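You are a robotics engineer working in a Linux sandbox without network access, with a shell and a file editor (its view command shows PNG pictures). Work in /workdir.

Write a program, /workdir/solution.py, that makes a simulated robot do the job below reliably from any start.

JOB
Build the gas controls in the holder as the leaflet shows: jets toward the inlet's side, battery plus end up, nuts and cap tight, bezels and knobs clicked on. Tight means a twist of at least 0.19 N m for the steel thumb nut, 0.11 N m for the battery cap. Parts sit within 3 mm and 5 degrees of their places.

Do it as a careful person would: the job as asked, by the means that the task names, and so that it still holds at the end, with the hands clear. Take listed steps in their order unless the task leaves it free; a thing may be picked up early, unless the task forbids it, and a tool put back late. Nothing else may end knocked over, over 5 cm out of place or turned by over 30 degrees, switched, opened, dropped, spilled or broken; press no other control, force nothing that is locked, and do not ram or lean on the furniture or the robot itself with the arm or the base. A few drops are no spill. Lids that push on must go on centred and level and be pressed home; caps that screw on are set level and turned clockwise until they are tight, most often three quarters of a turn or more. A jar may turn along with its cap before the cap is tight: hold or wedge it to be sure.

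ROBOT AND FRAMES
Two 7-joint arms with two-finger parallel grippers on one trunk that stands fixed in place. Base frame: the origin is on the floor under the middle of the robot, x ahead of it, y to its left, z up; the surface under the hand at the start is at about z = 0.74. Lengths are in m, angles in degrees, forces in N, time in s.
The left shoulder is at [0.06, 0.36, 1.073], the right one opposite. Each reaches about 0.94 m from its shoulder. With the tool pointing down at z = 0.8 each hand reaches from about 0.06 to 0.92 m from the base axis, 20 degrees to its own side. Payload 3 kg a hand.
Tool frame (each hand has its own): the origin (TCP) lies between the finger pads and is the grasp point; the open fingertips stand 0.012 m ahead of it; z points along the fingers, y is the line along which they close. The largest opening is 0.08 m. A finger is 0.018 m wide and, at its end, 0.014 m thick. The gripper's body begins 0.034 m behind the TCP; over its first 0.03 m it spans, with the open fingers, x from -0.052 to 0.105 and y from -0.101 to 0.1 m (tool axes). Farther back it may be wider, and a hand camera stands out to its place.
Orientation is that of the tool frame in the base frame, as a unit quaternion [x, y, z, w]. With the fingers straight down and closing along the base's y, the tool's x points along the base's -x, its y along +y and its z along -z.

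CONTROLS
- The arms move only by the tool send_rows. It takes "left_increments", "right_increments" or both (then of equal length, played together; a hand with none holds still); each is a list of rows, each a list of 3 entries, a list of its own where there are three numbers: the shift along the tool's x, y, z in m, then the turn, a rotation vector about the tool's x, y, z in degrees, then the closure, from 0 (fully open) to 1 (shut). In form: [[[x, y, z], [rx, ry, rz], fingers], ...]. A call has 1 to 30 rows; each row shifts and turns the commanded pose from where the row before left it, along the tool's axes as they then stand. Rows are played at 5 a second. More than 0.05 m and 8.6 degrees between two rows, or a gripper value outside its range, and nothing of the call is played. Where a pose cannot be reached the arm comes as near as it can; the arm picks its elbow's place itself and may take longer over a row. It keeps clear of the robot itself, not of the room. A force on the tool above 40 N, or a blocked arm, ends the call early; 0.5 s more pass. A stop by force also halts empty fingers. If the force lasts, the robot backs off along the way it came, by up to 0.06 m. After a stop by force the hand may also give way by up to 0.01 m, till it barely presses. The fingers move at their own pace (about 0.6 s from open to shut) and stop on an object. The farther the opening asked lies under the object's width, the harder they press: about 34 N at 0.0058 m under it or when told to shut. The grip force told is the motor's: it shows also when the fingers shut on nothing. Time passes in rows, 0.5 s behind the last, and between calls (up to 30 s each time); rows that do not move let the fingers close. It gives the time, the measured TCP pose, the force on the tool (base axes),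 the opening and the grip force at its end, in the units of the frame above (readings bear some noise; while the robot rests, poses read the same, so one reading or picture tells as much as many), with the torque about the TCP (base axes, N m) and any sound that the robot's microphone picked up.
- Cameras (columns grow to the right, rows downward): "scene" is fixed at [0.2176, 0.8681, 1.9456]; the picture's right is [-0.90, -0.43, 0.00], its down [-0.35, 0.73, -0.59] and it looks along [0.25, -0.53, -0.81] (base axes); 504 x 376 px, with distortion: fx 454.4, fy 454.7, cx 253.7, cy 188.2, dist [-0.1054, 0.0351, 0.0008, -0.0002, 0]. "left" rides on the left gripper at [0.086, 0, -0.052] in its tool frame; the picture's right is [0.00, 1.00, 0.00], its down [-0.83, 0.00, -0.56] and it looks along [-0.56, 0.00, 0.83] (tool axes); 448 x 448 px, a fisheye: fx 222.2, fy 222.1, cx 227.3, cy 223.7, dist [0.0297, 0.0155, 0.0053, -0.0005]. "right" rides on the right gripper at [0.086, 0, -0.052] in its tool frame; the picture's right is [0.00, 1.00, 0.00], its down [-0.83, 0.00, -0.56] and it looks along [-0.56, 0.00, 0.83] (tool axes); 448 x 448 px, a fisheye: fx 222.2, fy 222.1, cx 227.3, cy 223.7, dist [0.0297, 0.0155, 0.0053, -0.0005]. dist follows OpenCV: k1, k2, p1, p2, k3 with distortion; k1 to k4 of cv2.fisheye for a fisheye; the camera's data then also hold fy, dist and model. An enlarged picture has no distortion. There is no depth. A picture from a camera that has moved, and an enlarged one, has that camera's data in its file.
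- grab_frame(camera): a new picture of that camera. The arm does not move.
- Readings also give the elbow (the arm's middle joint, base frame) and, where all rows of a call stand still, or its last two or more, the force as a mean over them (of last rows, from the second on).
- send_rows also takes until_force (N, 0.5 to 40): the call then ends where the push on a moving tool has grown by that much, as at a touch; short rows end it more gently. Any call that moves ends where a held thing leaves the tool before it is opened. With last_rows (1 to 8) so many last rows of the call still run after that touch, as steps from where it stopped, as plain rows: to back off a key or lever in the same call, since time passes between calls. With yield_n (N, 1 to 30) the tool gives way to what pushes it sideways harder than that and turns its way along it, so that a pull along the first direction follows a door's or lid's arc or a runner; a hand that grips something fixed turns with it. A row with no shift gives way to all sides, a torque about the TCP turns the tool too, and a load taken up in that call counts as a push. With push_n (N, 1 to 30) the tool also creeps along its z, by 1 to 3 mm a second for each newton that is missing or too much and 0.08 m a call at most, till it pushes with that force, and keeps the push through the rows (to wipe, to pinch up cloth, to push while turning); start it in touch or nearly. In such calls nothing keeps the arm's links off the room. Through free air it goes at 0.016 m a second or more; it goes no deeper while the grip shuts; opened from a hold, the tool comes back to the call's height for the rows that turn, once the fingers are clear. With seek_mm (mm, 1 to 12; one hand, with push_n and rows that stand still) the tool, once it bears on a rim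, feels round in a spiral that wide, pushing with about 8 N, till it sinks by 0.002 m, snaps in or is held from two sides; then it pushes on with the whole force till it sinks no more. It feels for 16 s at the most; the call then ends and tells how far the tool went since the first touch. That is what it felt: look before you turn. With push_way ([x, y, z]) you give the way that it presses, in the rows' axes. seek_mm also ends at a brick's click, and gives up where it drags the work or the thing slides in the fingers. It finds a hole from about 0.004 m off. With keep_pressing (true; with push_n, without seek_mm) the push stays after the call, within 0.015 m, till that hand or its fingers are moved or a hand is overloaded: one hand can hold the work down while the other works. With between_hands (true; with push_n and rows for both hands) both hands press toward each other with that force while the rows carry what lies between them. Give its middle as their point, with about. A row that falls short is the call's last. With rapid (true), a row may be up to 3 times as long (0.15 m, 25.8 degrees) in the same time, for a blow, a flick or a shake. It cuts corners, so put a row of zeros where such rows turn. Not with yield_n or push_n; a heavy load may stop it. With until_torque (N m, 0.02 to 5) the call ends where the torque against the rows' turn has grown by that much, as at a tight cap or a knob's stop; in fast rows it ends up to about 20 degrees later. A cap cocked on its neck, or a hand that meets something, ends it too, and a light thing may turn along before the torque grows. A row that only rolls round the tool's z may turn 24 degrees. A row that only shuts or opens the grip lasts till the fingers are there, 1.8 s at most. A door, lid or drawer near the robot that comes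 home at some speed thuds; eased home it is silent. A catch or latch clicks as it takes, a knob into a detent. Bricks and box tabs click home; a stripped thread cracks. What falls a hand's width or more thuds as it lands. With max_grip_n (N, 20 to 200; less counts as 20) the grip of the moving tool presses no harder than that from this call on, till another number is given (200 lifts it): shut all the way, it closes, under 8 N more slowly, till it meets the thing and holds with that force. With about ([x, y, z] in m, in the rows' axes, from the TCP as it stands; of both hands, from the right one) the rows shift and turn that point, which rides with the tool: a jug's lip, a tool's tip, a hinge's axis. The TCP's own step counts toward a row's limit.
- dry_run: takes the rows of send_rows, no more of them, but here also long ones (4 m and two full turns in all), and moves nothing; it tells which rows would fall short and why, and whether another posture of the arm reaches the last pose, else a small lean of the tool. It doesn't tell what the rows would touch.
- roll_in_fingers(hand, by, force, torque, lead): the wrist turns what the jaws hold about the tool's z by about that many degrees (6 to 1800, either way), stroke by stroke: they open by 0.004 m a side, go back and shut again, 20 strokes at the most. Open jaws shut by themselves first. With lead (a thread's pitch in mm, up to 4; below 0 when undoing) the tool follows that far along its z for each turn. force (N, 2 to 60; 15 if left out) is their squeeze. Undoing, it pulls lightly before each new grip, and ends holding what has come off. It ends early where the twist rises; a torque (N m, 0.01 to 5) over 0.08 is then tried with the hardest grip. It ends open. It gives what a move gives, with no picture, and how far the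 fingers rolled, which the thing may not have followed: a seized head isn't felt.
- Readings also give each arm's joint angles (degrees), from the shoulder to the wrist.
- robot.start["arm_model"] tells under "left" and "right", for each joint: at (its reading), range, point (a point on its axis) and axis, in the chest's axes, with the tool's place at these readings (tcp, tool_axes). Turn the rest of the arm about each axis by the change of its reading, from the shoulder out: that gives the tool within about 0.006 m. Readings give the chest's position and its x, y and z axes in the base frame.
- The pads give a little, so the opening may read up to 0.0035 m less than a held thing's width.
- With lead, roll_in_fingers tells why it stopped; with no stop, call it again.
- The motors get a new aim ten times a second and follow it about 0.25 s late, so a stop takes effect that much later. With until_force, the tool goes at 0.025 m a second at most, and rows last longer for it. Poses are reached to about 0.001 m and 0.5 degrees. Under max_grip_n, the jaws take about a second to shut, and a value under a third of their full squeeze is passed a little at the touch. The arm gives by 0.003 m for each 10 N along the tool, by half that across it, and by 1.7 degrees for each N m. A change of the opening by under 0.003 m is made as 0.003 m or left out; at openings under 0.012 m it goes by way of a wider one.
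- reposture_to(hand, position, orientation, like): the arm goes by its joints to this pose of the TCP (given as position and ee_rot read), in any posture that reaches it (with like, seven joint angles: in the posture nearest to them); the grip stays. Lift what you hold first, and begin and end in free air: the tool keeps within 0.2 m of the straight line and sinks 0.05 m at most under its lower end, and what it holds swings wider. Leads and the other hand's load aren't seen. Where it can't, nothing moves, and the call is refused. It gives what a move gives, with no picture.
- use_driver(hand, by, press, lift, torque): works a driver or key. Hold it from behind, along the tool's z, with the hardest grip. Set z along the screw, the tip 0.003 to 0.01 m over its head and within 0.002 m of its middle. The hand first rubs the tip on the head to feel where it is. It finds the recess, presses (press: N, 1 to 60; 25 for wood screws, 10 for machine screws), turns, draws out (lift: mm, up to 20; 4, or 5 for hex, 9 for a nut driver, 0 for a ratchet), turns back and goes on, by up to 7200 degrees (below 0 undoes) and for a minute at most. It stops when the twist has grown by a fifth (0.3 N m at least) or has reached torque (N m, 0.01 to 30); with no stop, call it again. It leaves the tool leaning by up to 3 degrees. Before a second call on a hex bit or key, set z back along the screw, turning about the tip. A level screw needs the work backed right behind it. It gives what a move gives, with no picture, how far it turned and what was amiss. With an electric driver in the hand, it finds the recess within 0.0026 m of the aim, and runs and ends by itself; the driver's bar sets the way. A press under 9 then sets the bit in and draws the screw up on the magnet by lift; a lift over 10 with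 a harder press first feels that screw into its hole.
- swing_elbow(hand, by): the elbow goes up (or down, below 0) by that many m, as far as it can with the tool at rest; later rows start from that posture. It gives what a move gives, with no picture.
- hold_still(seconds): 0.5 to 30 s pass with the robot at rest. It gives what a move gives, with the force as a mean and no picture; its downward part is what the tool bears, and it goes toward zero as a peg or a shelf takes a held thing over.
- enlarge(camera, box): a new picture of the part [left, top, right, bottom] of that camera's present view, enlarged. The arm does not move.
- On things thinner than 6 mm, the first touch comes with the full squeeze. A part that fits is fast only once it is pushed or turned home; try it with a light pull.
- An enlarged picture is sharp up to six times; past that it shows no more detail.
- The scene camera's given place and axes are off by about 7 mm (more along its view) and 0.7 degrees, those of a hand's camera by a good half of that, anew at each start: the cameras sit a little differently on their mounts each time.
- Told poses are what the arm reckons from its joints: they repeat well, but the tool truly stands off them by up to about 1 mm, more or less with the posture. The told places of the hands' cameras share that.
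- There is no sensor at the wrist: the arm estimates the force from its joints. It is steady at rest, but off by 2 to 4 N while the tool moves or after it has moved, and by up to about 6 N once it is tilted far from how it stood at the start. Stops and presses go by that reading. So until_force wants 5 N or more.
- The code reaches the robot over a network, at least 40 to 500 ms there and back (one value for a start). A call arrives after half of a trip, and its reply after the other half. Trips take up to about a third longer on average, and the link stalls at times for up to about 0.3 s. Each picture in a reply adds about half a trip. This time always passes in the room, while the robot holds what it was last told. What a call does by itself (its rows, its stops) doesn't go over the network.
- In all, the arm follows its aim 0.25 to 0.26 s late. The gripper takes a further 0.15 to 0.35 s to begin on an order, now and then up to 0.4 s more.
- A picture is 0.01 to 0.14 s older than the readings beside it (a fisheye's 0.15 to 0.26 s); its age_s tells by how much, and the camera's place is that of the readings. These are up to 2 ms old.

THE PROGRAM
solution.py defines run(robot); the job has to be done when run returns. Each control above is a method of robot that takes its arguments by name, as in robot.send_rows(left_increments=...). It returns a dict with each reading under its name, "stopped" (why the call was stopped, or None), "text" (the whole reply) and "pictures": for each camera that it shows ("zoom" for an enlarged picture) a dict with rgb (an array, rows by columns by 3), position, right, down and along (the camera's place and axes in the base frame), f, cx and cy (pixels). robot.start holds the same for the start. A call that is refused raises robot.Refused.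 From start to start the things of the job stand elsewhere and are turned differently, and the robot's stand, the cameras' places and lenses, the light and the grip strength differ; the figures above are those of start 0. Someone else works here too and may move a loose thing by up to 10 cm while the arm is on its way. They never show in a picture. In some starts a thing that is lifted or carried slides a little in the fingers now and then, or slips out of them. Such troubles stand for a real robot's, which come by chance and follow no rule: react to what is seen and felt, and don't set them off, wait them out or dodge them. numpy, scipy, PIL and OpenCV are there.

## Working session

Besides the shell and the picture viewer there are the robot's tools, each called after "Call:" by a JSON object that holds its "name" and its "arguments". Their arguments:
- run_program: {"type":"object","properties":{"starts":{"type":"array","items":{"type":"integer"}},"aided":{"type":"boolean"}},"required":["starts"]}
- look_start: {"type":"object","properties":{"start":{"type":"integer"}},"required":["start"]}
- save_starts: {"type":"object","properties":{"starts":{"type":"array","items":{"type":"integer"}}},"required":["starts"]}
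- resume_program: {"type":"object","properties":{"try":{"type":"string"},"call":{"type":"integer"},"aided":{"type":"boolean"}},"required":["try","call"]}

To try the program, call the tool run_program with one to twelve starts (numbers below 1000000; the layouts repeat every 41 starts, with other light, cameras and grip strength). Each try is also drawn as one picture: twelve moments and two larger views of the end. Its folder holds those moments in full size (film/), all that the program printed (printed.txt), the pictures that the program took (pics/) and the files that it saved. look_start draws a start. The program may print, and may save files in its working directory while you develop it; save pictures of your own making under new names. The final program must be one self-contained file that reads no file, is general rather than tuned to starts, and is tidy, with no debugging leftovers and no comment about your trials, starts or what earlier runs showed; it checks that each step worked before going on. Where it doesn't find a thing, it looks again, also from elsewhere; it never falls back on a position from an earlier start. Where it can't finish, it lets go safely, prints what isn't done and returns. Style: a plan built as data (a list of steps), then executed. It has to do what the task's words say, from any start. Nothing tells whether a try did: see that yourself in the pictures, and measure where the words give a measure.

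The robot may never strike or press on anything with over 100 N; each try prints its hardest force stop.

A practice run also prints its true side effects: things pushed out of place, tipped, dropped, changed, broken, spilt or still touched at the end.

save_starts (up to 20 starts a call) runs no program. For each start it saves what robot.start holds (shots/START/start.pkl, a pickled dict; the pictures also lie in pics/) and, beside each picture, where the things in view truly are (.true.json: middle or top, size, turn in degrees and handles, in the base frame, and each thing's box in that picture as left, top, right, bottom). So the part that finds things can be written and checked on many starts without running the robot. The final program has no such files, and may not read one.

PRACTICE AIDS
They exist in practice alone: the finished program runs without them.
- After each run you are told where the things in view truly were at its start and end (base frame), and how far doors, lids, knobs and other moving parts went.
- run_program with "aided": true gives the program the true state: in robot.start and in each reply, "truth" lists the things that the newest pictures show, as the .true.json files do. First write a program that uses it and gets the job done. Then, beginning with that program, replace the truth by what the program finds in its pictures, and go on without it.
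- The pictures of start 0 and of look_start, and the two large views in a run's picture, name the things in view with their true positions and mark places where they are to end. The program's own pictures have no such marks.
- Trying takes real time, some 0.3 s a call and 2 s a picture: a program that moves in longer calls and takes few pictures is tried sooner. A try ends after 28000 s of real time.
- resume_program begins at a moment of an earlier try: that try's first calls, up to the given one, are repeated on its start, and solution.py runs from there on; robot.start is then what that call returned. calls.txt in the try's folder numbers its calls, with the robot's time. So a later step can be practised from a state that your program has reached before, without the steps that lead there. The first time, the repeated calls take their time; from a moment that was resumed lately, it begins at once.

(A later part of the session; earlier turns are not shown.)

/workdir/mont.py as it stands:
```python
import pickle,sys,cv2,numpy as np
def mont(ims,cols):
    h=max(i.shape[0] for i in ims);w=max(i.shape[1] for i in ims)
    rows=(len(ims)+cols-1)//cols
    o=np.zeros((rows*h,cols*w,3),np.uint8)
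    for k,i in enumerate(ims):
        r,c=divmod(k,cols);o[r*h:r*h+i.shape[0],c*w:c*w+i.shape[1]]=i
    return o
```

```bash
cd /workdir && cat src/60_bench.py src/70_skills.py
```

```text
# ---------------------------------------------------------------- knowing where everything is

class Bench:
    """The two arms, and what is known of the things on the table."""

    def __init__(self, robot):
        self.arms = [Arm(robot, hand) for hand in HANDS]
        self.things = []
        self.holder = None

    def others(self, *things):
        return [thing for thing in self.things if thing not in things]

    def nearest_arm(self, point):
        return min(self.arms, key=lambda arm: np.linalg.norm(point - arm.kinematics.shoulder))

    def missing(self, kinds):
        return [kind for kind in kinds if sum(thing.kind is kind for thing in self.things) < kind.count]

    def travel(self, arm, goal):
        """Bring a hand to a pose by a clear way, with the other hand at rest."""
        for other in self.arms:
            if other is not arm and goal is not arm.rest and distance(other.aim, other.rest) > 0.01:
                self.travel(other, other.rest)
        arm.move(*plan_route(arm, goal, self.others(arm.held and arm.held.thing)))
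        if abs(arm.read("joint angles")[2]) > 35 and headroom(arm, goal) > 0.08:
            arm.command("swing_elbow", by=0.2)
            arm.move(goal)

    def go_on(self, arm, stops):
        """Bring an empty hand to the next of the stops to which it has a clear way."""
        arm.opening = OPEN
        for stop in islice(stops, 3):
            with suppress(Trouble):
                return self.travel(arm, stop)
        return self.travel(arm, next(stops))

    def find_holder(self):
        """Find the holder by its two blue seats."""
        for (x, y), arm in product(((0.6, 0.04), (0.6, 0.25), (0.6, -0.2), (0.45, 0.0), (0.8, 0.0)), self.arms):
            centre = np.array([x, y, TABLE])
            self.go_on(arm, vantages(arm, centre, 0.45, []))
            view = arm.look(centre, 0.36)
            view.grey = arm.grey = np.median(view.rgb, axis=(0, 1))
            blue = view.has_paint(np.indices(view.rgb.shape[:2]).T, "blue").T
            _, _, sizes, middles = cv2.connectedComponentsWithStats(blue.T.astype(np.uint8))
            seats = view.on_level(middles[1:][sizes[1:, cv2.CC_STAT_AREA] > 100], TABLE + 0.032)
            for a, b in product(seats, seats):
                if a[1] > b[1] and abs(np.linalg.norm(a - b) - 2 * SEAT * MM) < 0.025:
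                    guess = pose(((a + b) / 2 * (1, 1, 0)) + TABLE * UP) @ turn("z", heading(b - a))
                    match = find_flat(HOLDER, 12 * MM, guess, 0.02, np.arange(-3, 3.1, 1), [view], [])
                    if match.support > 0.25 and match.likeness > 0.6:
                        self.holder = Thing(HOLDER, match.thing.at, loose=False)
                        self.things.append(self.holder)
                        return
        raise Trouble("the holder was not found")

    def calibrate(self, arm):
        """Find how the hand's camera sits, from pictures of the nearer seat."""
        side = np.sign(arm.kinematics.shoulder[1])
        seat, views = apply(self.holder.at, (-side * SEAT * MM, 0, 0.03)), []
        for yaw, lean, slope in ((0, -25, 0), (0, 0, 5), (0, 22, 35), (60, 0, 30), (-50, -22, 10), (-70, 15, 35),
                                 (-140, 0, 30), (-150, -20, 5)):
            offset = apply(turn("z", yaw * side) @ turn("y", -slope), 0.24 * UP)
            tool = sight(seat, offset, yaw * side, lean)
            tool = shift(0, 0, max(0.0, 0.11 - headroom(arm, tool))) @ tool
            with suppress(Trouble):
                if arm.reaches([tool])[0]:
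                    self.travel(arm, tool)
                    views.append(arm.look(seat, 0.055))
        arm.mount, at, support = fit_mount(HOLDER.shape, self.holder.at, views)
        if support < 0.25:
            raise Trouble(f"the {arm.hand} camera does not see the holder clearly")
        self.holder.at = at

    def patches(self):
        return [apply(self.holder.at, (x, y, 0)) for x in (-0.45, -0.15, 0.15, 0.45)
                for y in ((-0.12, 0.2) if x in (-0.45, 0.15) else (0.2, -0.12))]

    def find_large_things(self, kinds, first=(-0.05, 0.0)):
        views = []
        for centre in self.patches():
            arm = self.nearest_arm(centre)
            with suppress(Trouble):
                self.go_on(arm, vantages(arm, centre, 0.36, self.things, first))
                views.append((arm, arm.look(centre, 0.21)))
        for arm in {seer for seer, _ in views}:
            grey = np.median([view.rgb[::4, ::4] for seer, view in views if seer is arm], axis=(0, 1, 2))
            arm.grey[:] = grey
            for view in [view for seer, view in views if seer is arm]:
                view.grey = grey
        for kind in kinds:
            level, near, reach, turns = LARGE_THINGS[kind]
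            match = find_flat(kind, level * MM, self.holder.at @ near, reach, turns, [view for _, view in views], self.things)
            if match.good:
                match.thing.loose = bool(kind.grips)
                self.things.append(match.thing)

    def scan(self, centre, half=0.2, least=0.02, first=(-0.05, 0.0)):
        """Look over a patch of the table from two places: strike off the parts that are gone, and add the new ones."""
        arm = self.nearest_arm(centre)
        stops = vantages(arm, centre, 0.24 + half / 2, self.things, first)
        self.go_on(arm, stops)
        wide = arm.look(centre, half)
        for thing in [t for t in self.things if t.loose and t.kind in SMALL_PARTS]:
            blockers = self.others(thing)
            if np.abs(thing.middle - centre).max() < half * 0.9 and wide.shows(thing.corners, blockers).mean() > 0.9:
                match = judge(thing.kind, thing.at, [wide], blockers, (2, 1.2, 0.7), (0, 1))
                if match.support < 0.25 or match.likeness < 0.45 or distance(match.thing.at, thing.at) > 5 * MM:
                    self.things.remove(thing)
        spots = [spot for spot in unexplained(wide, self.things, self.holder.at, least) if np.abs(spot - centre).max() < half]
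        if spots:
            views = [arm.look(spot, 0.062) for spot in spots]
            self.go_on(arm, stops)
            for spot, view in zip(spots, views):
                thing = identify(spot, [view, arm.look(spot, 0.062)], self.things)
                if thing:
                    self.things.append(thing)

    def search(self, kinds, rounds=3):
        """Look over the whole table while any of the kinds is missing, each round from elsewhere and for fainter signs."""
        for least, first in ((0.014, (-0.12, 0.12)), (0.009, (-0.12, -0.12)), (0.005, (0.0, 0.0)))[:rounds]:
            large = [kind for kind in self.missing(kinds) if kind in LARGE_THINGS]
            if large:
                self.find_large_things(large, first)
            alike = [thing.middle for thing in self.things if thing.kind in self.missing(kinds)]
            for centre in sorted(self.patches(), key=lambda c: sum(np.linalg.norm(c - middle) for middle in alike)):
                with suppress(Trouble):
                    if any(kind in SMALL_PARTS for kind in self.missing(kinds)):
                        self.scan(centre, least=least, first=first)

    def survey(self):
        """Find the holder, set the cameras right by it, and list what is on the table. Tells whether the first two worked."""
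        self.things = []
        try:
            self.find_holder()
            for arm in self.arms:
                self.calibrate(arm)
        except Trouble as trouble:
            print(trouble)
            return False
        self.find_large_things(list(LARGE_THINGS))
        self.search(LARGE_THINGS, rounds=2)
        for centre in self.patches():
            with suppress(Trouble):
                self.scan(centre)
        self.search(SMALL_PARTS, rounds=1)
        return True


# For each: the height of its face (mm), where on the bench it belongs, how far from there to look, and at what turns.
LARGE_THINGS = {STRIP: (20, shift(0, 0.03), 0.33, range(0, 360, 2)),
                MANIFOLD: (20, shift(0, 0.0), 0.33, range(0, 360, 2)),
                PEG_BOARD: (14, shift(-0.335, 0.02), 0.25, range(-46, 47, 2)),
                PLAIN_BOARD: (14, shift(0.335, 0.02), 0.25, range(-46, 47, 2)),
                LEAFLET: (0, shift(0, 0.28), 0.22, range(-20, 21))}


# ---------------------------------------------------------------- handling loose things

class Handler(Bench):
    """Takes loose things, carries them and puts them down."""

    def __init__(self, robot):
        super().__init__(robot)
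        self.tried = Counter()

    def views_from(self, arm, stops, point, half):
        views = []
        for stop in stops:
            self.travel(arm, stop)
            views.append(arm.look(point, half))
        return views

    def measure(self, arm, thing, tool, leaving=False):
        """Set a thing's pose right, on the way to the tool's pose or from it. Tells whether it was there."""
        point, others = thing.middle if thing.kind in SMALL_PARTS else tool[:3, 3], self.others(thing)
        stops = viewpoints(arm, tool, point, self.things)
        views = self.views_from(arm, stops[::-1] if leaving else stops, point, min(thing.shape.radius + 0.012, 0.13))
        match = judge(thing.kind, refit(thing.shape, thing.at, views, blockers=others, widest=5)[0], views, others, WIDTHS[-1:])
        trace("measure", thing, match, views)
        found = match.support > 0.3 and match.support + match.likeness > 0.85
        if found:
            at = levelled(match.thing, views, others).at
            shows_spin = thing.kind.keyed and (thing.kind is not KNOB or thing.tilt < 60)
            thing.at = at if shows_spin else pose(at[:3, 3], (swing(thing.at[:3, 2], at[:3, 2]) @ thing.at)[:3, :3])
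        return found

    def lose(self, thing):
        """Take a thing off the list, and look for it round the place where it was."""
        self.things.remove(thing)
        if thing.kind in SMALL_PARTS:
            with suppress(Trouble):
                self.scan(thing.middle * (1, 1, 0) + TABLE * UP, 0.17, 0.014)
        self.search([thing.kind], rounds=1)

    def take(self, arm, hold):
        thing, planned = hold.thing, hold.thing.at @ hold.tool
        arm.opening = hold.opening
        if not self.measure(arm, thing, planned):
            self.lose(thing)
            raise Trouble(f"the {thing.kind.name} is not where it was")
        tool = thing.at @ hold.tool
        if (distance(tool, planned) > 8 * MM or angle_apart(tool, planned) > 15 or not arm.reaches([tool])[0]
                or clearance(hand_points(tool, hold.opening), self.others(thing)) < 0.2 * MM):
            raise Trouble(f"the {thing.kind.name} has to be taken another way")
        try:
            arm.home_in(tool, tool[:3, 2])
        except Trouble:
            self.let_go(arm, hold.opening)
            raise
        hold.tool = hold.tool @ pose(apply(inverse(tool), arm.measured[:3, 3]) * (1, 0, 1))
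        trace("grasp", arm, tool)
        arm.set_opening(0.0)
        if not hold.fits(arm.gap):
            arm.mishaps.append(tool)
            self.let_go(arm, hold.opening)
            raise Trouble(f"the {thing.kind.name} was not gripped")
        arm.held = hold
        arm.move(shift(0, 0, 0.006) @ tool, shift(0, 0, 0.04) @ tool, step=0.006)
        if thing.kind not in SMALL_PARTS:
            self.look_at_load(arm)

    def look_at_load(self, arm):
        """Find how the held thing sits in the fingers, in case it has slid or sags."""
        hold, small = arm.held, arm.held.thing.kind in SMALL_PARTS
        shape, expected = hold.thing.shape, hold.carried(arm.measured)
        if small:
            views = [arm.look(expected.middle, shape.radius + 0.008)]
        else:
            points = apply(expected.at, [(hold.tool[0, 3] + x, 0, 0.02) for x in (-0.13, -0.05, 0.045)])
            views = [arm.look(point, 0.05) for point in points if arm.faces(point)]
        tool = views[0].tool
        expected = hold.carried(tool)
        at, support = refit(shape, expected.at, views, (0, 1, 2, 4, 5) if small else EVERY_WAY, axes=tool[:3, :3], widest=8)
        trace("load", arm, views, at, support)
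        if support < 0.35 or not hold.fits(arm.gap):
            raise Trouble(f"the {hold.thing.kind.name} is not in the fingers as it was")
        seen = Thing(hold.thing.kind, at)
        moved, ray = seen.middle - expected.middle, unit(expected.middle - views[0].eye)
        if small and np.linalg.norm(moved) < 3 * MM and angle_between(at[:3, 2], expected.at[:3, 2]) < 2:
            # One picture tells little of a small part's distance and tilt, so it only counts across the line of sight.
            spun = turn("z", heading((inverse(expected.at) @ at)[:3, 0]) * seen.kind.keyed)
            at = pose(moved - ray * (moved @ ray)) @ expected.at @ spun
        hold.tool = inverse(at) @ tool

    def let_go(self, arm, opening):
        arm.held = None
        arm.set_opening(min(opening, OPEN))
        arm.move(arm.aim @ shift(0, 0, -BACK_OFF), step=0.012)

    def put_down(self, arm, at, rest):
        """Lower the held thing to a pose and let it go, so that it comes to rest at another."""
        hold = arm.held
        self.travel(arm, shift(0, 0, 0.03) @ at @ hold.as_taken)
        with suppress(Trouble):
            self.look_at_load(arm)
            self.travel(arm, shift(0, 0, 0.012) @ at @ hold.tool)
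        arm.press(hold.carried(arm.aim).middle[2] - Thing(hold.thing.kind, at).middle[2] + 0.006, 6)
        tool, hold.thing.at = arm.aim, rest
        self.let_go(arm, hold.width + 0.01)
        if not self.measure(arm, hold.thing, tool, leaving=True):
            self.lose(hold.thing)

    def relocate(self, thing, useful=lambda moved: True, depth=2):
        """Make one move toward having a thing upright at a free spot where it is useful. Tells whether one was found."""
        others = self.others(thing)

        def can_turn(moved):
            return can_set(self.arms, moved, 90 * (moved.tilt > 135), others)

        goals = [(0, useful) if thing.tilt < 135 else (90, can_turn)] + [(None, can_turn)] * (thing.tilt > 60)
        for tilt, wanted in sorted(goals, key=lambda goal: self.tried[thing, goal[0]]):
            transfer = plan_setting_down(self.arms, thing, tilt, self.holder.at, others, wanted)
            if transfer:
                trace("relocate", transfer)
                self.tried[thing, tilt] += 1
                body = transfer.hold.carried(transfer.tool)
                self.take(transfer.arm, transfer.hold)
                self.put_down(transfer.arm, body.at, settled(body).at)
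                return True
        for tilt, wanted in goals * (depth > 0):
            transfer = plan_setting_down(self.arms, thing, tilt, self.holder.at, others, wanted, self.fixed())
            if transfer and any(self.relocate(other, depth=depth - 1) for other in crowders(transfer, others)):
                return True
        return False

    def pull_nearer(self, strip):
        """Make one move toward having the strip nearer to the robot. Tells whether one was found."""
        swept = np.vstack([strip.skin - (by, 0, 0) for by in np.linspace(0, PULL, 4)])
        swept = swept[swept[:, 2] > TABLE + 8 * MM]
        in_the_way = [thing for thing in self.others(strip) if thing.loose and clearance(swept, [thing]) < 6 * MM]
        plan = plan_pulling(self.arms, strip, self.others(strip))
        if in_the_way or not plan:
            near = [thing for thing in self.others(strip) if thing.loose and clearance(swept, [thing], 0.06) < 0.05]
            return any(self.relocate(thing) for thing in in_the_way or near)
        arm, tool = plan
        expected = strip.at
        trace("pull", tool[:3, 3], angle_between(tool[:3, 2], -UP))
        if self.measure(arm, strip, tool) and distance(strip.at, expected) < 6 * MM:
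            arm.set_opening(0.0)
            arm.home_in(tool, tool[:3, 2])
            arm.press(0.016, 6)
            arm.bear_down([shift(-by) @ arm.aim for by in np.arange(0, PULL, 3 * MM)], 10)
            trace("say", arm, "pulled", tool)
            arm.move(shift(0, 0, 0.04) @ arm.aim, step=0.01)
        self.lose(strip)
        return True

    def fixed(self):
        return [thing for thing in self.things if not thing.loose]

    def empty_hands(self):
        """After trouble: put back what a hand still holds, and look for what it has lost."""
        for arm in [arm for arm in self.arms if arm.held]:
            hold = arm.held
            arm.set_opening(0.0)
            if hold.fits(arm.gap):
                self.put_down(arm, hold.thing.at, hold.thing.at)
            else:
                hold.thing.at, arm.held = hold.carried(arm.measured).at, None
                self.lose(hold.thing)

    def withdraw(self):
        """Put down whatever is still held, and take both hands clear of the table."""
        with suppress(Trouble):
            self.empty_hands()
        for arm in self.arms:
            with suppress(Trouble):
                if arm.held:
                    arm.press(headroom(arm, arm.aim) + 0.005, 6, 4 * MM)
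                    self.let_go(arm, arm.held.width + 0.01)
                arm.opening = OPEN
                self.travel(arm, arm.rest)


def trace(*_):
    pass
```

```bash
cd /workdir && cat src/80_build.py src/35_search.py
```

```text
# ---------------------------------------------------------------- building

@dataclass(frozen=True)
class Thread:
    """The twist to tighten with (N m), the lead to follow (mm), and about how far it turns till it is tight (degrees)."""
    torque: float
    lead: float
    turn: float


@dataclass(frozen=True)
class Step:
    """A part goes to a place (mm) on an earlier one.

    Heights are in mm above that place: the part may first meet something at entry, is in once it is under slack,
    and the hand needs room down to let_go. marks are the points to look at when aiming. A part that isn't keyed goes in
    with the tool turned by one of the spins.
    """
    name: str
    kind: Kind
    on: str
    place: tuple
    entry: float
    marks: tuple = ((0, 0, 0),)
    slack: float = 4.0
    let_go: float = 0.0
    thread: Thread = None
    clicks: bool = False
    spins: tuple = (0, 180)
    slants: tuple = (0,)


class Builder(Handler):
    """Carries out steps."""

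    def __init__(self, robot):
        super().__init__(robot)
        self.built, self.step = {}, PLAN[0]

    def target(self, step):
        return self.built.get(step.on, self.holder).at @ pose(np.array(step.place) * MM)

    def spares(self, kind):
        return [thing for thing in self.things if thing.loose and thing.kind is kind]

    def carry_out(self, step):
        """Work at a step till it is done, its part is not to be found, or the tries are used up. Tells whether it is done."""
        self.step = step
        for _ in range(TRIES):
            try:
                self.empty_hands()
                if not self.spares(step.kind):
                    self.search([step.kind])
                if not self.spares(step.kind):
                    print(f"{step.name}: no {step.kind.name} was found")
                    return False
                self.advance(step)
            except Trouble as trouble:
                print(f"{step.name}: {trouble}")
            if step.name in self.built:
                return True
            trace("mark", self)
        return False

    def advance(self, step):
        """Fit the step's part, or else make one move that brings that nearer."""
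        spares, target = self.spares(step.kind), self.target(step)
        for thing in spares:
            if self.sits(step, thing):
                return self.finish(step, thing)
        if step.kind in (MANIFOLD, STRIP) and any(self.relocate(thing) for thing in self.shut_in_later(step)):
            return

        def fittings(thing, things):
            return filter(None, (plan_fitting(arm, thing, step, target, things) for arm in self.arms))

        best = min((transfer for thing in spares for transfer in fittings(thing, self.others(thing))),
                   key=lambda transfer: transfer.cost, default=None)
        for thing in self.others(best and best.hold.thing):
            if thing.loose and lies_under(thing, Thing(step.kind, target)) and self.relocate(thing):
                return
        if best:
            return self.fit_in(step, best)
        spares.sort(key=lambda thing: thing.tilt)
        for thing in spares:
            for transfer in fittings(thing, self.fixed()):
                if any(self.relocate(other) for other in crowders(transfer, self.others(thing))):
                    return
        if step.kind is STRIP and spares[0].at[0, 3] > 0.76 and self.pull_nearer(spares[0]):
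            return
        if not any(self.relocate(thing, lambda moved: any(fittings(moved, self.others(thing)))) for thing in spares):
            for thing in spares:
                self.lose(thing)
            raise Trouble(f"no way to take a {step.kind.name} was found")

    def shut_in_later(self, step):
        """The small parts near the holder that the work from this step on would leave no room to take."""
        future, in_the_way = {"holder": self.holder, **self.built}, {}
        for later in PLAN[PLAN.index(step):]:
            in_the_way[later.kind] = self.fixed() + list(future.values())
            future[later.name] = Thing(later.kind, future[later.on].at @ pose(np.array(later.place) * MM))
        for thing in [thing for kind in SMALL_PARTS for thing in self.spares(kind) if kind in in_the_way]:
            if HOLDER.shape.depth(apply(inverse(self.holder.at), thing.corners)).min() < 0.08:
                if not can_set(self.arms, thing, None if thing.tilt > 60 else 0, in_the_way[thing.kind]):
                    yield thing

    def aim_at(self, arm, step, tool):
        """Measure, with the hand that is to work there, the part that carries the step's part."""
        base, views = self.built.get(step.on, self.holder), []
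        for mark in step.marks:
            point = apply(self.target(step), np.array(mark) * MM)
            stops = islice(vantages(arm, point, 0.19, self.things), 2) if mark[0] else viewpoints(arm, tool, point, self.things)
            views += self.views_from(arm, stops, point, 0.03)
        at, support = refit(base.shape, base.at, views, (0, 1, 2, 5) if len(step.marks) > 1 else SHIFTS, self.others(base))
        trace("aim", step, base, at, support, views, self)
        if support < 0.25:
            self.scan(point * (1, 1, 0) + TABLE * UP, 0.12)
            raise Trouble(f"its place on the {base.kind.name} is not seen")
        base.at = at

    def fit_in(self, step, transfer):
        arm, hold, thing = transfer.arm, transfer.hold, transfer.hold.thing
        trace("fit", step, transfer)
        spin = inverse(self.target(step)) @ transfer.tool @ inverse(hold.tool)
        self.aim_at(arm, step, shift(0, 0, min(step.entry, 15) * MM) @ transfer.tool)
        self.take(arm, hold)
        seat = self.target(step) @ spin
        arm.sounds = ""
        if not any(self.insert(arm, step, seat) for _ in range(2)):
            arm.mishaps.append(transfer.tool)
            raise Trouble("it does not go in")
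        if step.thread:
            self.screw(arm, step.thread, seat)
            self.count_in(step, thing)
        thing.at = seat
        self.let_go(arm, hold.width + 0.01)
        if step.clicks and self.press_home(arm, thing):
            self.count_in(step, thing)
        elif not step.thread and not self.measure(arm, thing, seat @ hold.tool, leaving=True):
            self.lose(thing)

    def sits(self, step, thing):
        """Whether a part that needs no screwing lies in its place, if not yet clicked home."""
        seat = Thing(thing.kind, self.target(step))
        off = thing.middle - seat.middle
        off[2] -= np.clip(off[2], 0, step.slack * MM * step.clicks)
        turned = angle_apart(thing.at, seat.at) if thing.kind.keyed else thing.tilt
        return not step.thread and np.linalg.norm(off) < 3 * MM and turned < 6

    def finish(self, step, thing):
        """Count a part that sits in its place as built in, once it is pressed home if it clicks."""
        seat = Thing(thing.kind, self.target(step))
        trace("placed", step, seat.at, thing)
        thing.at = pose(thing.middle - seat.middle) @ seat.at
        if step.clicks:
            arm = self.nearest_arm(thing.middle)
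            overs = [pose(thing.middle + 0.06 * UP) @ turn("z", yaw) @ DOWN for yaw in (0, 90, -90)]
            self.travel(arm, min(overs, key=lambda tool: hand_cost(arm, shift(0, 0, -0.035) @ tool, 0.015, self.others(thing))))
            self.press_home(arm, thing)
        self.count_in(step, thing)

    def count_in(self, step, thing):
        thing.loose = False
        self.built[step.name] = thing

    def lose(self, thing):
        """A part that is lost near its place may have fallen into it, so look there first."""
        step, others = self.step, self.others(thing)
        seat = Thing(step.kind, self.target(step))
        if thing.kind is step.kind and np.linalg.norm((thing.middle - seat.middle)[:2]) < 0.03:
            arm = self.nearest_arm(seat.middle)
            arm.opening = OPEN
            stops = islice(vantages(arm, seat.middle, 0.17, self.things), 2)
            views = self.views_from(arm, stops, seat.middle, min(seat.shape.radius + 0.015, 0.13))
            fits = [refit(seat.shape, shift(0, 0, height * MM) @ seat.at, views, blockers=others, widest=5)[0]
                    for height in {0, min(step.slack, 6), min(step.entry, 12)}]
            match = max((judge(step.kind, at, views, others, WIDTHS[-2:]) for at in fits), key=lambda m: m.support + m.likeness)
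            trace("measure", thing, match, views)
            if match.support + match.likeness > 1.25:
                thing.at = match.thing.at
                return
        super().lose(thing)

    def insert(self, arm, step, seat):
        """Lower the held part into its place, feeling for the hole if it stops on the rim. Tells whether it went in."""
        hold = arm.held

        def height():
            return (hold.carried(arm.measured).at[2, 3] - seat[2, 3]) / MM

        hovers = [shift(0, 0, (step.entry + above) * MM) @ seat @ hold.tool for above in range(14, 60, 4)]
        hover = next((tool for tool in hovers if room_along(arm, [tool], self.others(hold.thing)) > 0.01), hovers[-1])
        self.travel(arm, hover)
        self.look_at_load(arm)
        arm.home_in(shift(0, 0, (step.entry + 1.5) * MM) @ seat @ hold.tool, -UP)
        trace("say", arm, "entry", seat @ hold.tool)
        arm.press((height() + 5) * MM, 7)
        trace("say", arm, "press", seat @ hold.tool)
        felt = height() > step.slack and hold.fits(arm.gap) and arm.seek()
        trace("say", arm, f"seek {felt}", seat @ hold.tool) if "since" in arm.reply["text"] else None
        if height() < step.slack + 1.5 * felt and hold.fits(arm.gap):
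            return True
        arm.move(pose(UP * (hover - arm.aim)[2, 3]) @ arm.aim, step=4 * MM)
        return False

    def screw(self, arm, thread, seat):
        """Turn the held part till it is tight, also under a new grip. If it doesn't catch the thread, take it off again."""
        start, turned, tight = arm.aim, 0.0, 0
        grips = [pose((*start[:2, 3], seat[2, 3] + 14.5 * MM), start[:3, :3]) @ turn("z", by) for by in (0, 180)]
        grip = max(grips, key=arm.kinematics.room_to_screw)
        while tight < 2 and turned < 2 * thread.turn:
            arm.command("roll_in_fingers", by=900, force=60, torque=thread.torque, lead=thread.lead)
            trace("say", arm, "roll", seat, 80)
            tight = tight + 1 if "torque asked for" in (arm.reply["stopped"] or "") else 0
            turned += max(arm.reply.get("fingers rolled", 0.0), 50.0)
            if arm.gap < arm.held.width:
                break
            arm.opening = arm.held.width + 0.009
            arm.move(shift(0, 0, max(thread.turn - turned, 0) / 360 * thread.lead * MM) @ grip)
        if tight == 2 and turned > 0.7 * thread.turn:
            return
        for _ in range(4):
            arm.command("roll_in_fingers", by=-1440, force=30, lead=-thread.lead)
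            trace("say", arm, "undo", None, 80)
            if arm.reply["stopped"]:
                break
        arm.set_opening(0.0)
        arm.follow([shift(0, 0, height) @ arm.aim for height in np.arange(0.004, 0.03, 0.004)])
        arm.move(shift(0, 0, 0.03) @ start)
        raise Trouble("it does not screw on")

    def press_home(self, arm, thing):
        """Press on a part with the fingertips, harder each time, till it snaps. Tells whether it did."""
        top = apply(thing.at, (0, 0, thing.shape.high[2]))
        tool = upright(pose(top + 0.012 * UP, arm.aim[:3, :3]))
        arm.set_opening(0.015)
        arm.home_in(shift(0, 0, 0.007) @ tool, -UP)
        for force in (20, 28, 35):
            if "snap" not in arm.sounds:
                arm.press(0.022, force, MM)
                trace("say", arm, f"p{force}", tool)
        arm.move(shift(0, 0, 0.035) @ tool, step=0.012)
        return "snap" in arm.sounds


TRIES = 16
SLANTS = (-20, -10, 0, 10, 20)
ENDS = ((-160, 0, 15), (160, 0, 15))
PLAN = [
    Step("manifold", MANIFOLD, "holder", (0, 0, 27.4), entry=16, marks=ENDS, slants=SLANTS),
    *[Step(f"valve {n}", VALVE, "manifold", (x, 0, 20), entry=14) for n, x in enumerate(PORTS, 1)],
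    *[Step(f"spacer {n}", SPACER, "manifold", (x, 0, 20), entry=48, marks=((0, 0, 30),), spins=(0, 90, 180, 270))
      for n, x in enumerate(STUDS, 1)],
    Step("strip", STRIP, "manifold", (0, 0, 37.9), entry=12.5, marks=ENDS, slants=SLANTS),
    *[Step(f"nut {n}", NUT, "manifold", (x, 0, 58.5), entry=10, marks=((0, 0, 5),), slack=8.3, thread=Thread(0.26, 1.0, 2160))
      for n, x in enumerate(STUDS, 1)],
    Step("battery", BATTERY, "strip", (TUBE, 0, 5.2), entry=40, marks=((0, 0, 32),), slack=16, let_go=12),
    Step("cap", CAP, "strip", (TUBE, 0, 37.2), entry=9, slack=5.5, thread=Thread(0.2, 1.5, 700)),
    *[Step(f"bezel {n}", BEZEL, "strip", (x, 0, 16.1), entry=5, marks=((0, 0, 5),), slack=2.8, let_go=2, clicks=True)
      for n, x in enumerate(PORTS, 1)],
    *[Step(f"knob {n}", KNOB, f"valve {n}", (0, 0, 49.5), entry=13.5, marks=((0, 0, 6),), slack=6, let_go=1.5, clicks=True)
      for n in (1, 2, 3)],
]


def run(robot):
    builder = Builder(robot)
    if any(builder.survey() for _ in range(3)):
        for step in PLAN:
            if not builder.carry_out(step):
                break
    builder.withdraw()
    undone = [step.name for step in PLAN if step.name not in builder.built]
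    print("Not done: " + ", ".join(undone) if undone else "The gas controls are built.")


# ---------------------------------------------------------------- finding things whose pose isn't known

DIRECTIONS = 8


def edge_cells(points, tangents, centre, cell):
    """The direction, row and column of level edges in a grid whose cell (0, 0) lies at centre."""
    direction = np.round(np.arctan2(tangents[:, 1], tangents[:, 0]) / np.pi * DIRECTIONS).astype(int) % DIRECTIONS
    return direction, *np.round((points[:, :2] - centre[:2]) / cell).astype(int).T


def fresh_edges(view, things):
    """The view's edges that belong to none of the things."""
    known = np.zeros(view.rgb.shape[:2], np.uint8)
    for shape, at in [(thing.shape, thing.at) for thing in things] + view.blockers:
        for corners, _ in shape.solids:
            if (apply(inverse(view.camera) @ at, corners)[:, 2] > 0.005).all():
                hull = cv2.convexHull(np.clip(view.project(apply(at, corners)), -9999, 9999).astype(np.int32))
                is_board = shape.paints[0] == "wood" and np.ptp(corners[:, 0]) > 0.15
                cv2.drawContours(known, [hull], 0, 1, 1 if is_board else -1)
        u, v = view.project(view.outline(shape, at)[0]).astype(int).T
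        known[v, u] = 1
    uv, tangents, steepness = view.edges
    away = cv2.distanceTransform(1 - known, cv2.DIST_L2, 3)[uv[:, 1], uv[:, 0]] > 2 + 1.5 * MM * view.scale
    return uv[away], tangents[away], steepness[away]


def edge_grid(views, things, centre, cell, half):
    """For each direction, how near the cells of a level grid round centre are to such a fresh edge."""
    grid = np.zeros((DIRECTIONS, 2 * half + 1, 2 * half + 1), np.float32)
    for view in views:
        uv, tangents, steepness = fresh_edges(view, things)
        points = view.on_level(uv, centre[2])
        direction, i, j = edge_cells(points, view.on_level(uv + tangents, centre[2]) - points, centre, cell)
        inside = (np.abs(i) <= half) & (np.abs(j) <= half)
        np.maximum.at(grid, (direction[inside], i[inside] + half, j[inside] + half), (steepness / (steepness + 3))[inside])
    grid = np.maximum(grid, 0.7 * np.maximum(np.roll(grid, 1, 0), np.roll(grid, -1, 0)))
    grid = np.maximum(grid, 0.8 * ndimage.maximum_filter(grid, (1, 3, 3)))
    return grid - ndimage.gaussian_filter(grid.mean(0), 2)


def correlate(grid, cells, reach):
    """How well edge cells lie on the grid's edges, summed, for each shift by up to reach cells."""
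    direction, i, j = cells
    windows = sliding_window_view(grid, (2 * reach + 1, 2 * reach + 1), axis=(1, 2))
    half = windows.shape[1] // 2
    inside = (np.abs(i) <= half) & (np.abs(j) <= half)
    return windows[direction[inside], i[inside] + half, j[inside] + half].sum(0)


@dataclass
class Match:
    thing: Thing
    support: float = 0.0
    likeness: float = 0.0
    length: float = 0.0

    @property
    def good(self):
        return self.support > 0.36 and self.likeness > 0.55

    @property
    def score(self):
        return (self.support - 0.2) * self.likeness * self.length ** 0.25


def judge(kind, at, views, blockers, widths, free=EVERY_WAY):
    """Fit a kind from a guess, and tell how well it explains the pictures."""
    at, support = fit(kind.shape, at, views, widths, free, blockers, every=2)
    if kind is KNOB:
        spins = [at @ turn("z", spin) for spin in range(0, 360, 8)]
        at = max(spins, key=lambda spun: found_length(POINTER, spun, views, 0.6, [Thing(kind, spun), *blockers]))
        at, support = fit(kind.shape, at, views, (0.8, widths[-1]), free, blockers, every=2)
    length = kind.shape.spacing * sum(len(view.outline(kind.shape, at, 1, blockers)[0]) for view in views)
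    return Match(Thing(kind, at), support, likeness(kind.shape, at, views, blockers), length)


def levelled(thing, views, blockers):
    """A thing that seems all but level, fitted as level if the pictures bear that out, and not sunk into its support."""
    axis, up = thing.at[:3, 2], UP * np.sign(thing.at[2, 2])
    if angle_between(axis, up) > 8:
        return thing
    (at, support), (_, askew) = (fit(thing.shape, at, views, WIDTHS[-3:], (0, 1, 2, 5), blockers)
                                 for at in (about(thing.middle, swing(axis, up)) @ thing.at, thing.at))
    if support < 0.88 * askew and angle_between(axis, up) > 1.5:
        return thing
    raised = [Thing(thing.kind, shift(0, 0, by * MM) @ at) for by in np.arange(0, 4, 0.5)]
    return next((t for t in raised if clearance(t.corners, blockers) > -0.8 * MM), raised[0])


def plausible(thing, views, things):
    """Whether a thing has room to be where it seems, and has its edges found in every direction, not along one line."""
    inner = apply(thing.at, 0.7 * thing.shape.skin + 0.3 * thing.shape.middle)
    buried = [inner[:, 2] < TABLE - MM] + [other.shape.depth(apply(inverse(other.at), inner)) < 0 for other in things]
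    twice = any(other.kind is thing.kind and np.linalg.norm(other.middle - thing.middle) < 0.02 for other in things)
    weakest = 0.0
    for view in views:
        points, tangents = view.outline(thing.shape, thing.at, 1, things)
        if len(points) > 10:
            normals, trust = view.normals(points, tangents)[1], view.misfit(points, tangents, 0.5)[2]
            shares = np.linalg.solve(normals.T @ normals + 0.01 * np.eye(2), normals.T * trust @ normals)
            weakest += np.linalg.eigvals(shares).real.min() / len(views)
    return np.any(buried, axis=0).mean() < 0.15 and not twice and weakest > 0.25


def found_length(shape, at, views, width, blockers):
    outlines = [(view, *view.outline(shape, at, 1, blockers)) for view in views]
    return sum((view.misfit(p, t, width)[2] - 0.2).sum() for view, p, t in outlines if len(p))


def find_flat(kind, level, guess, reach, turns, views, blockers):
    """Look for a large thing on the table by the edges of its face at level, near a guess and turned from it."""
    shape, cell = kind.shape, 3 * MM
    face = np.flatnonzero(np.abs(shape.points[:, 2] - level) < 2 * MM)
    face = face[::max(1, len(face) // 120)]
    centre, reach = guess[:3, 3] + level * UP, int(reach / cell)
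    grid = edge_grid(views, blockers, centre, cell, reach + int(np.linalg.norm(shape.points[face], axis=1).max() / cell) + 2)
    guesses = []
    for at in [guess @ turn("z", by) for by in turns]:
        scores = correlate(grid, edge_cells(apply(at, shape.points[face]), shape.tangents[face] @ at[:3, :3].T, centre, cell), reach)
        for i, j in peaks(scores, 3, 4):
            guesses.append((scores[i, j], shift((i - reach) * cell, (j - reach) * cell) @ at))
    guesses = [at for _, at in sorted(guesses, key=lambda g: -g[0])[:40]]
    guesses = sorted(guesses, key=lambda at: -likeness(shape, at, views))[:3] + guesses[:3]
    return max((judge(kind, at, views, blockers, (4, 2, 1), ON_LEVEL) for at in guesses), key=lambda match: match.score)


def peaks(scores, count, apart):
    """The places of the highest scores that lie apart."""
    scores, places = scores.copy(), []
    for _ in range(count):
        i, j = np.unravel_index(scores.argmax(), scores.shape)
        places.append((i, j))
        scores[max(i - apart, 0):i + apart + 1, max(j - apart, 0):j + apart + 1] = -np.inf
    return places


def attitudes(kind):
    """The ways in which a small part may be lying."""
    if kind is VALVE:
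        rests = [np.eye(4), turn("y", 90), turn("y", -90), turn("x", 90), turn("x", -41)]
        return [turn("z", spin) @ rest for rest in rests for spin in range(0, 360, 15)]
    tilts = np.arange(0, 91 if kind is SPACER else 181, 22.5)
    return [turn("z", spin) @ turn("y", tilt) for tilt in tilts
            for spin in np.linspace(0, 360, max(1, round(16 * np.sin(np.radians(tilt)))), endpoint=False)]


def identify(spot, views, things):
    """The part that lies near a spot which the first view shows, or None."""
    cell, reach = 1.3 * MM, 24
    things = [t for t in things if t.shape.depth(apply(inverse(t.at), spot[None]))[0] < 0.09]
    grids = [edge_grid([view], things, spot, cell, reach + 60) for view in views]
    column = spot + np.outer(np.arange(0, 0.12, 3 * MM), UP)
    top = max([np.flatnonzero(t.shape.depth(apply(inverse(t.at), column)) < 0.02).max(initial=0) for t in things], default=0)
    rises = np.arange(0, max(top, 1) * 3 * MM + MM, 3 * MM)
    slants = [(view.eye - spot)[:2] / (view.eye - spot)[2] for view in views]
    matches = []
    for kind in SMALL_PARTS:
        guesses = []
        for attitude in attitudes(kind):
            at = pose(spot - apply(attitude, kind.shape.middle)) @ attitude
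            at[2, 3] += TABLE - apply(at, kind.shape.corners)[:, 2].min()
            scores, count = 0.0, 1
            for view, grid, slant in zip(views, grids, slants):
                points, tangents = kind.shape.edges_from(apply(inverse(at), view.eye), 3)
                level = view.on_level(view.project(apply(at, points)), spot[2])
                onward = view.on_level(view.project(apply(at, points + 0.1 * MM * tangents)), spot[2])
                seen = correlate(grid, edge_cells(level, onward - level, spot, cell), reach)
                scores = scores + np.array([np.roll(seen, np.round(rise * (slant - slants[0]) / cell).astype(int), (0, 1))
                                            for rise in rises])
                count += len(points)
            k, i, j = np.unravel_index(scores.argmax(), scores.shape)
            by = (np.array([i, j]) - reach) * cell + rises[k] * slants[0]
            guesses.append((scores.max() / count, shift(*by, rises[k]) @ at))
        guesses = [at for _, at in sorted(guesses, key=lambda g: -g[0])[:12]]
        rough = [at for at in guesses if likeness(kind.shape, at, views, things) > 0.45][:5]
        rough = sorted((fit(kind.shape, at, views, (2, 1.2, 0.6), blockers=things, every=2) for at in rough), key=lambda f: -f[1])
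        matches += [judge(kind, at, views, things, (0.6, 0.35)) for at, _ in rough[:2]]
    matches = [match for match in matches if match.good and plausible(match.thing, views, things)]
    return levelled(max(matches, key=lambda match: match.score).thing, views, things) if matches else None


def unexplained(view, things, holder, least):
    """The spots on the holder's table where the view has fresh edges that run in all directions."""
    uv, tangents, steepness = fresh_edges(view, things)
    contrast = (steepness / (sample(view.smooth, uv).mean(1) + 30)) ** 2
    x, y, _ = apply(inverse(holder), view.on_level(uv, TABLE + 0.012)).T
    weights = contrast / (contrast + 0.04 ** 2) * ((np.abs(x) < 0.585) & (y > -0.32) & (y < 0.42)) * view.scale * MM
    spread = np.zeros(view.rgb.shape, np.float32)
    spread[uv[:, 1], uv[:, 0]] = weights[:, None] * tangents[:, (0, 0, 1)] * tangents[:, (0, 1, 1)]
    xx, xy, yy = cv2.split(cv2.GaussianBlur(spread, (0, 0), 0.015 * view.scale, borderType=cv2.BORDER_CONSTANT))
    density = (xx + yy) / 2 - np.hypot((xx - yy) / 2, xy)
    density[density < ndimage.maximum_filter(density, 5)] = 0
    places = [(u, v) for v, u in peaks(density, 12, int(0.02 * view.scale)) if density[v, u] > least]
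    return [view.on_level(place, TABLE + 0.012) for place in places]
```

```bash
cd /workdir && ./py dev/warn.py 028_start4 | cut -c1-260 | tail -40; cat dv.py | head -80; cat dev/lg.py; cat mkgo; cat dev/go.py
```

```text
# 028_start4
   [fit valve 1] 221 placed valve 1 [-0.17 0.08 1.54] mm [-0. -0. -0.1] deg
   [fit valve 2] 236 TROUBLE ['advance', 'fit_in', '<genexpr>', 'insert', 'travel', 'move']
   [fit valve 2] valve 2: the left hand did not get there (stopped in row 3 (left hand): the held thing left the tool; the commanded pose is now the measured one)
   [relocate valve right] == 295 relocate valve right cost 12.1 from [ 0.372 -0.053 0.751] tilt 91 hold [ 8. -0. 51.9] slant -45.0 yaw 126 lean 46 -> [ 0.367 -0.131 0.806] yaw 90 lean 45
   [fit spacer 2] 402 seek True at [ 0.34 -0.31 -0.6 ] F [0.9 1. 1.7] T [-0.01 0. 0.23] gap 0.0141 ['the left tool went since', 'stop 5 (left hand): it s']
   [fit strip left] 430 TROUBLE ['advance', 'fit_in', '<genexpr>', 'insert', 'travel', 'move']
   [fit strip left] strip: the left hand did not get there (stopped in row 8 (left hand): the held thing left the tool; the commanded pose is now the measured one)
   [fit bezel 1] 649 measure bezel [ 0.5881 -0.3496 0.7467] tilt 1.2 sup 0.34 like 0.58 [-0.83 0.3 -0.3 ] mm [1.17 0.2 0.03] deg
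   [fit bezel 1] 656 TROUBLE ['advance', 'fit_in', 'take']
   [fit bezel 1] bezel 1: the bezel was not gripped
   [fit bezel 1] 670 measure bezel [ 0.588 -0.3483 0.7439] tilt 12.4 sup 0.05 like 0.01 [-0.28 -0.13 -2.63] mm [-12.26 1.84 2.72] deg
   [fit bezel 1] 683 TROUBLE ['advance', 'fit_in', 'take']
   [fit bezel 1] bezel 1: the bezel is not where it was
   [fit bezel 1] 705 TROUBLE ['advance', 'fit_in', 'take', 'move']
   [fit bezel 1] bezel 1: the right hand did not get there (stopped in row 8 (right hand): the held thing left the tool; the commanded pose is now the measured one)
   [fit bezel 1] 755 p28 at [0.1 0.25 0.41] F [-0.6 -1.4 3.5] T [ 0.01 -0.05 0.07] gap 0.0149 ['heard: snap', 'stop 19 (right hand): fo']
   [fit bezel 2] 766 TROUBLE ['advance', 'fit_in', 'take', 'measure', 'views_from', 'travel', 'move']
   [fit bezel 2] bezel 2: the right hand did not get there (out of reach)
   [fit bezel 2] 777 TROUBLE ['advance', 'fit_in', 'take', 'measure', 'views_from', 'travel', 'move']
   [fit bezel 2] bezel 2: the right hand did not get there (out of reach)
   [fit bezel 2] 787 TROUBLE ['advance', 'fit_in', 'take', 'measure', 'views_from', 'travel', 'move']
   [fit bezel 2] bezel 2: the right hand did not get there (out of reach)
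   [fit bezel 2] 798 TROUBLE ['advance', 'fit_in', 'take', 'measure', 'views_from', 'travel', 'move']
   relocations 3
"""dev helpers: load src modules into one namespace"""
import glob,pickle,sys,os
for _f in sorted(glob.glob('/workdir/src/*.py')):
    exec(compile(open(_f).read(),_f,'exec'),globals())
from mont import mont
from ms import load
from truth import truth,start
np.set_printoptions(suppress=True,linewidth=160,precision=4)
def overlay(view,items,scale=2,crop=None):
    im=cv2.resize(view.rgb[:,:,::-1].copy(),None,fx=scale,fy=scale,interpolation=cv2.INTER_CUBIC)
    for k,(shape,at) in enumerate(items):
        p,t=view.outline(shape,at)
        if not len(p): continue
        for u in (view.project(p)+0.5)*scale-0.5:
            cv2.circle(im,(int(round(u[0]*16)),int(round(u[1]*16))),12,[(0,255,0),(255,0,255),(255,255,0),(0,0,255)][k%4],-1,cv2.LINE_AA,4)
    if crop is not None:
        shape,at=items[0]; u=(view.project(apply(at,shape.middle))+0.5)*scale
        im=cv2.getRectSubPix(im,(crop,crop),tuple(map(float,u)))
    return im
def label(im,s):
    cv2.putText(im,str(s),(3,14),0,0.5,(0,255,255),1); return im
exec(open('/workdir/dev/rec.py').read())
LOGS={}
def logview(run,n,mounts=None):
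    """the View of enlarge call n of a run"""
    if run not in LOGS:
        st=pickle.load(open(f'/workdir/runs/{run}/states.pkl','rb')); LOGS[run]=(pickle.load(open(f'/workdir/runs/{run}/log.pkl','rb')),st[min(st)])
    log,st=LOGS[run]; name,k,r=log[n]; assert name=='enlarge',(n,name)
    h=k['camera']; a=st['arms'][HANDS.index(h)]
    v=View(Rec.unpack(r)['pictures']['zoom'],a['mount'],a['grey']); v.hand=h; v.n=n
    g=[x[2][h+'_finger_gap'] for x in log[:n] if h+'_finger_gap' in x[2]][-1]; v.blockers=gripper(v.tool,g); return v
def logviews(run,a,b):
    logview(run,5); return [logview(run,n) for n in range(a,b+1) if n<len(LOGS[run][0]) and LOGS[run][0][n][0]=='enlarge']
def logthings(run,n):
    st=pickle.load(open(f'/workdir/runs/{run}/states.pkl','rb'))[n]; return [Thing(KINDS[k],at,l) for k,at,l in st['things']]
import pickle,sys,numpy as np
np.set_printoptions(suppress=True,linewidth=200,precision=4)
log=pickle.load(open(f'/workdir/runs/{sys.argv[1]}/log.pkl','rb')); a,b=int(sys.argv[2]),int(sys.argv[3])
for i,(n,k,r) in enumerate(log):
    if a<=i<=b and n not in('enlarge','start'):
        h=k.get('hand') or ('left' if 'left_increments' in k else 'right')
        o={x:v for x,v in k.items() if 'increments' not in x and x!='hand'}
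        print(i,'%.1f'%r['t'],n,h[0],len(k.get(h+'_increments',[])),o,np.array(r[h+'_position']),'F',np.array(r[h+'_wrist_force']).round(1),'g',r[h+'_finger_gap'],*([np.array(r[h+'_joint angles']).round().astype(int)] if 'q' in sys.argv[4:] else []),r['stopped'] or '', r['text'] if 't' in sys.argv[4:] else '')
#!/bin/bash
# mkgo [RESUME tuple] [UPTO] [MORE]
cd /workdir; echo -e "\nRESUME = ${1:-None}; UPTO = ${2:-99}; MORE = ${3:-0}" > dev/_cfg.py; ./build dev/rec.py dev/trace.py dev/_cfg.py dev/go.py


def run(robot):
    if RESUME: robot, b = restore(robot, *RESUME, Builder)
    else: robot = Rec(robot); b = Builder(robot)
    DEV['rec'] = robot; DEV['more'] = MORE; DEV['troubles'] = []
    if RESUME and os.path.exists('/workdir/dev/fix.py'): exec(open('/workdir/dev/fix.py').read(), globals(), locals())
    out = sys.stdout; sys.stdout = open('full.txt', 'w', buffering=1)
    def guarded(f):
        def g(*a):
            try: return f(*a)
            except Trouble as t:
                DEV['troubles'].append(f'{robot.n} {a[0].name if a else ""}: {str(t)[:90]}'); print(robot.n, 'TROUBLE', [f.name for f in traceback.extract_tb(t.__traceback__)][1:])
                if len(DEV['troubles']) - DEV['base'] >= 4: raise SystemError('too many troubles')
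                raise
        return g
    b.advance = guarded(b.advance); b.empty_hands = guarded(b.empty_hands); DEV['base'] = 0
    try:
        if not RESUME:
            assert b.survey(); print('missing', [k.name for k in b.missing(list(LARGE_THINGS) + list(SMALL_PARTS))])
            for t in b.things: print(t.kind.name, t.middle.round(4), 'tilt %.0f yaw %.0f' % (t.tilt, heading(t.at[:3, 0])))
        trace('mark', b)
        for step in PLAN[:UPTO]:
            if step.name not in b.built:
                DEV['base'] = len(DEV['troubles'])
                if not b.carry_out(step): print('FAILED', step.name, file=out); break
                trace('mark', b)
        b.withdraw()
    except Exception: traceback.print_exc(file=sys.stdout); traceback.print_exc(limit=-1, file=out)
    sys.stdout = out
    print('built', len(b.built), 'real %.0f' % (time.time() - robot.t0), '; '.join(DEV['troubles'])); robot.save()
```

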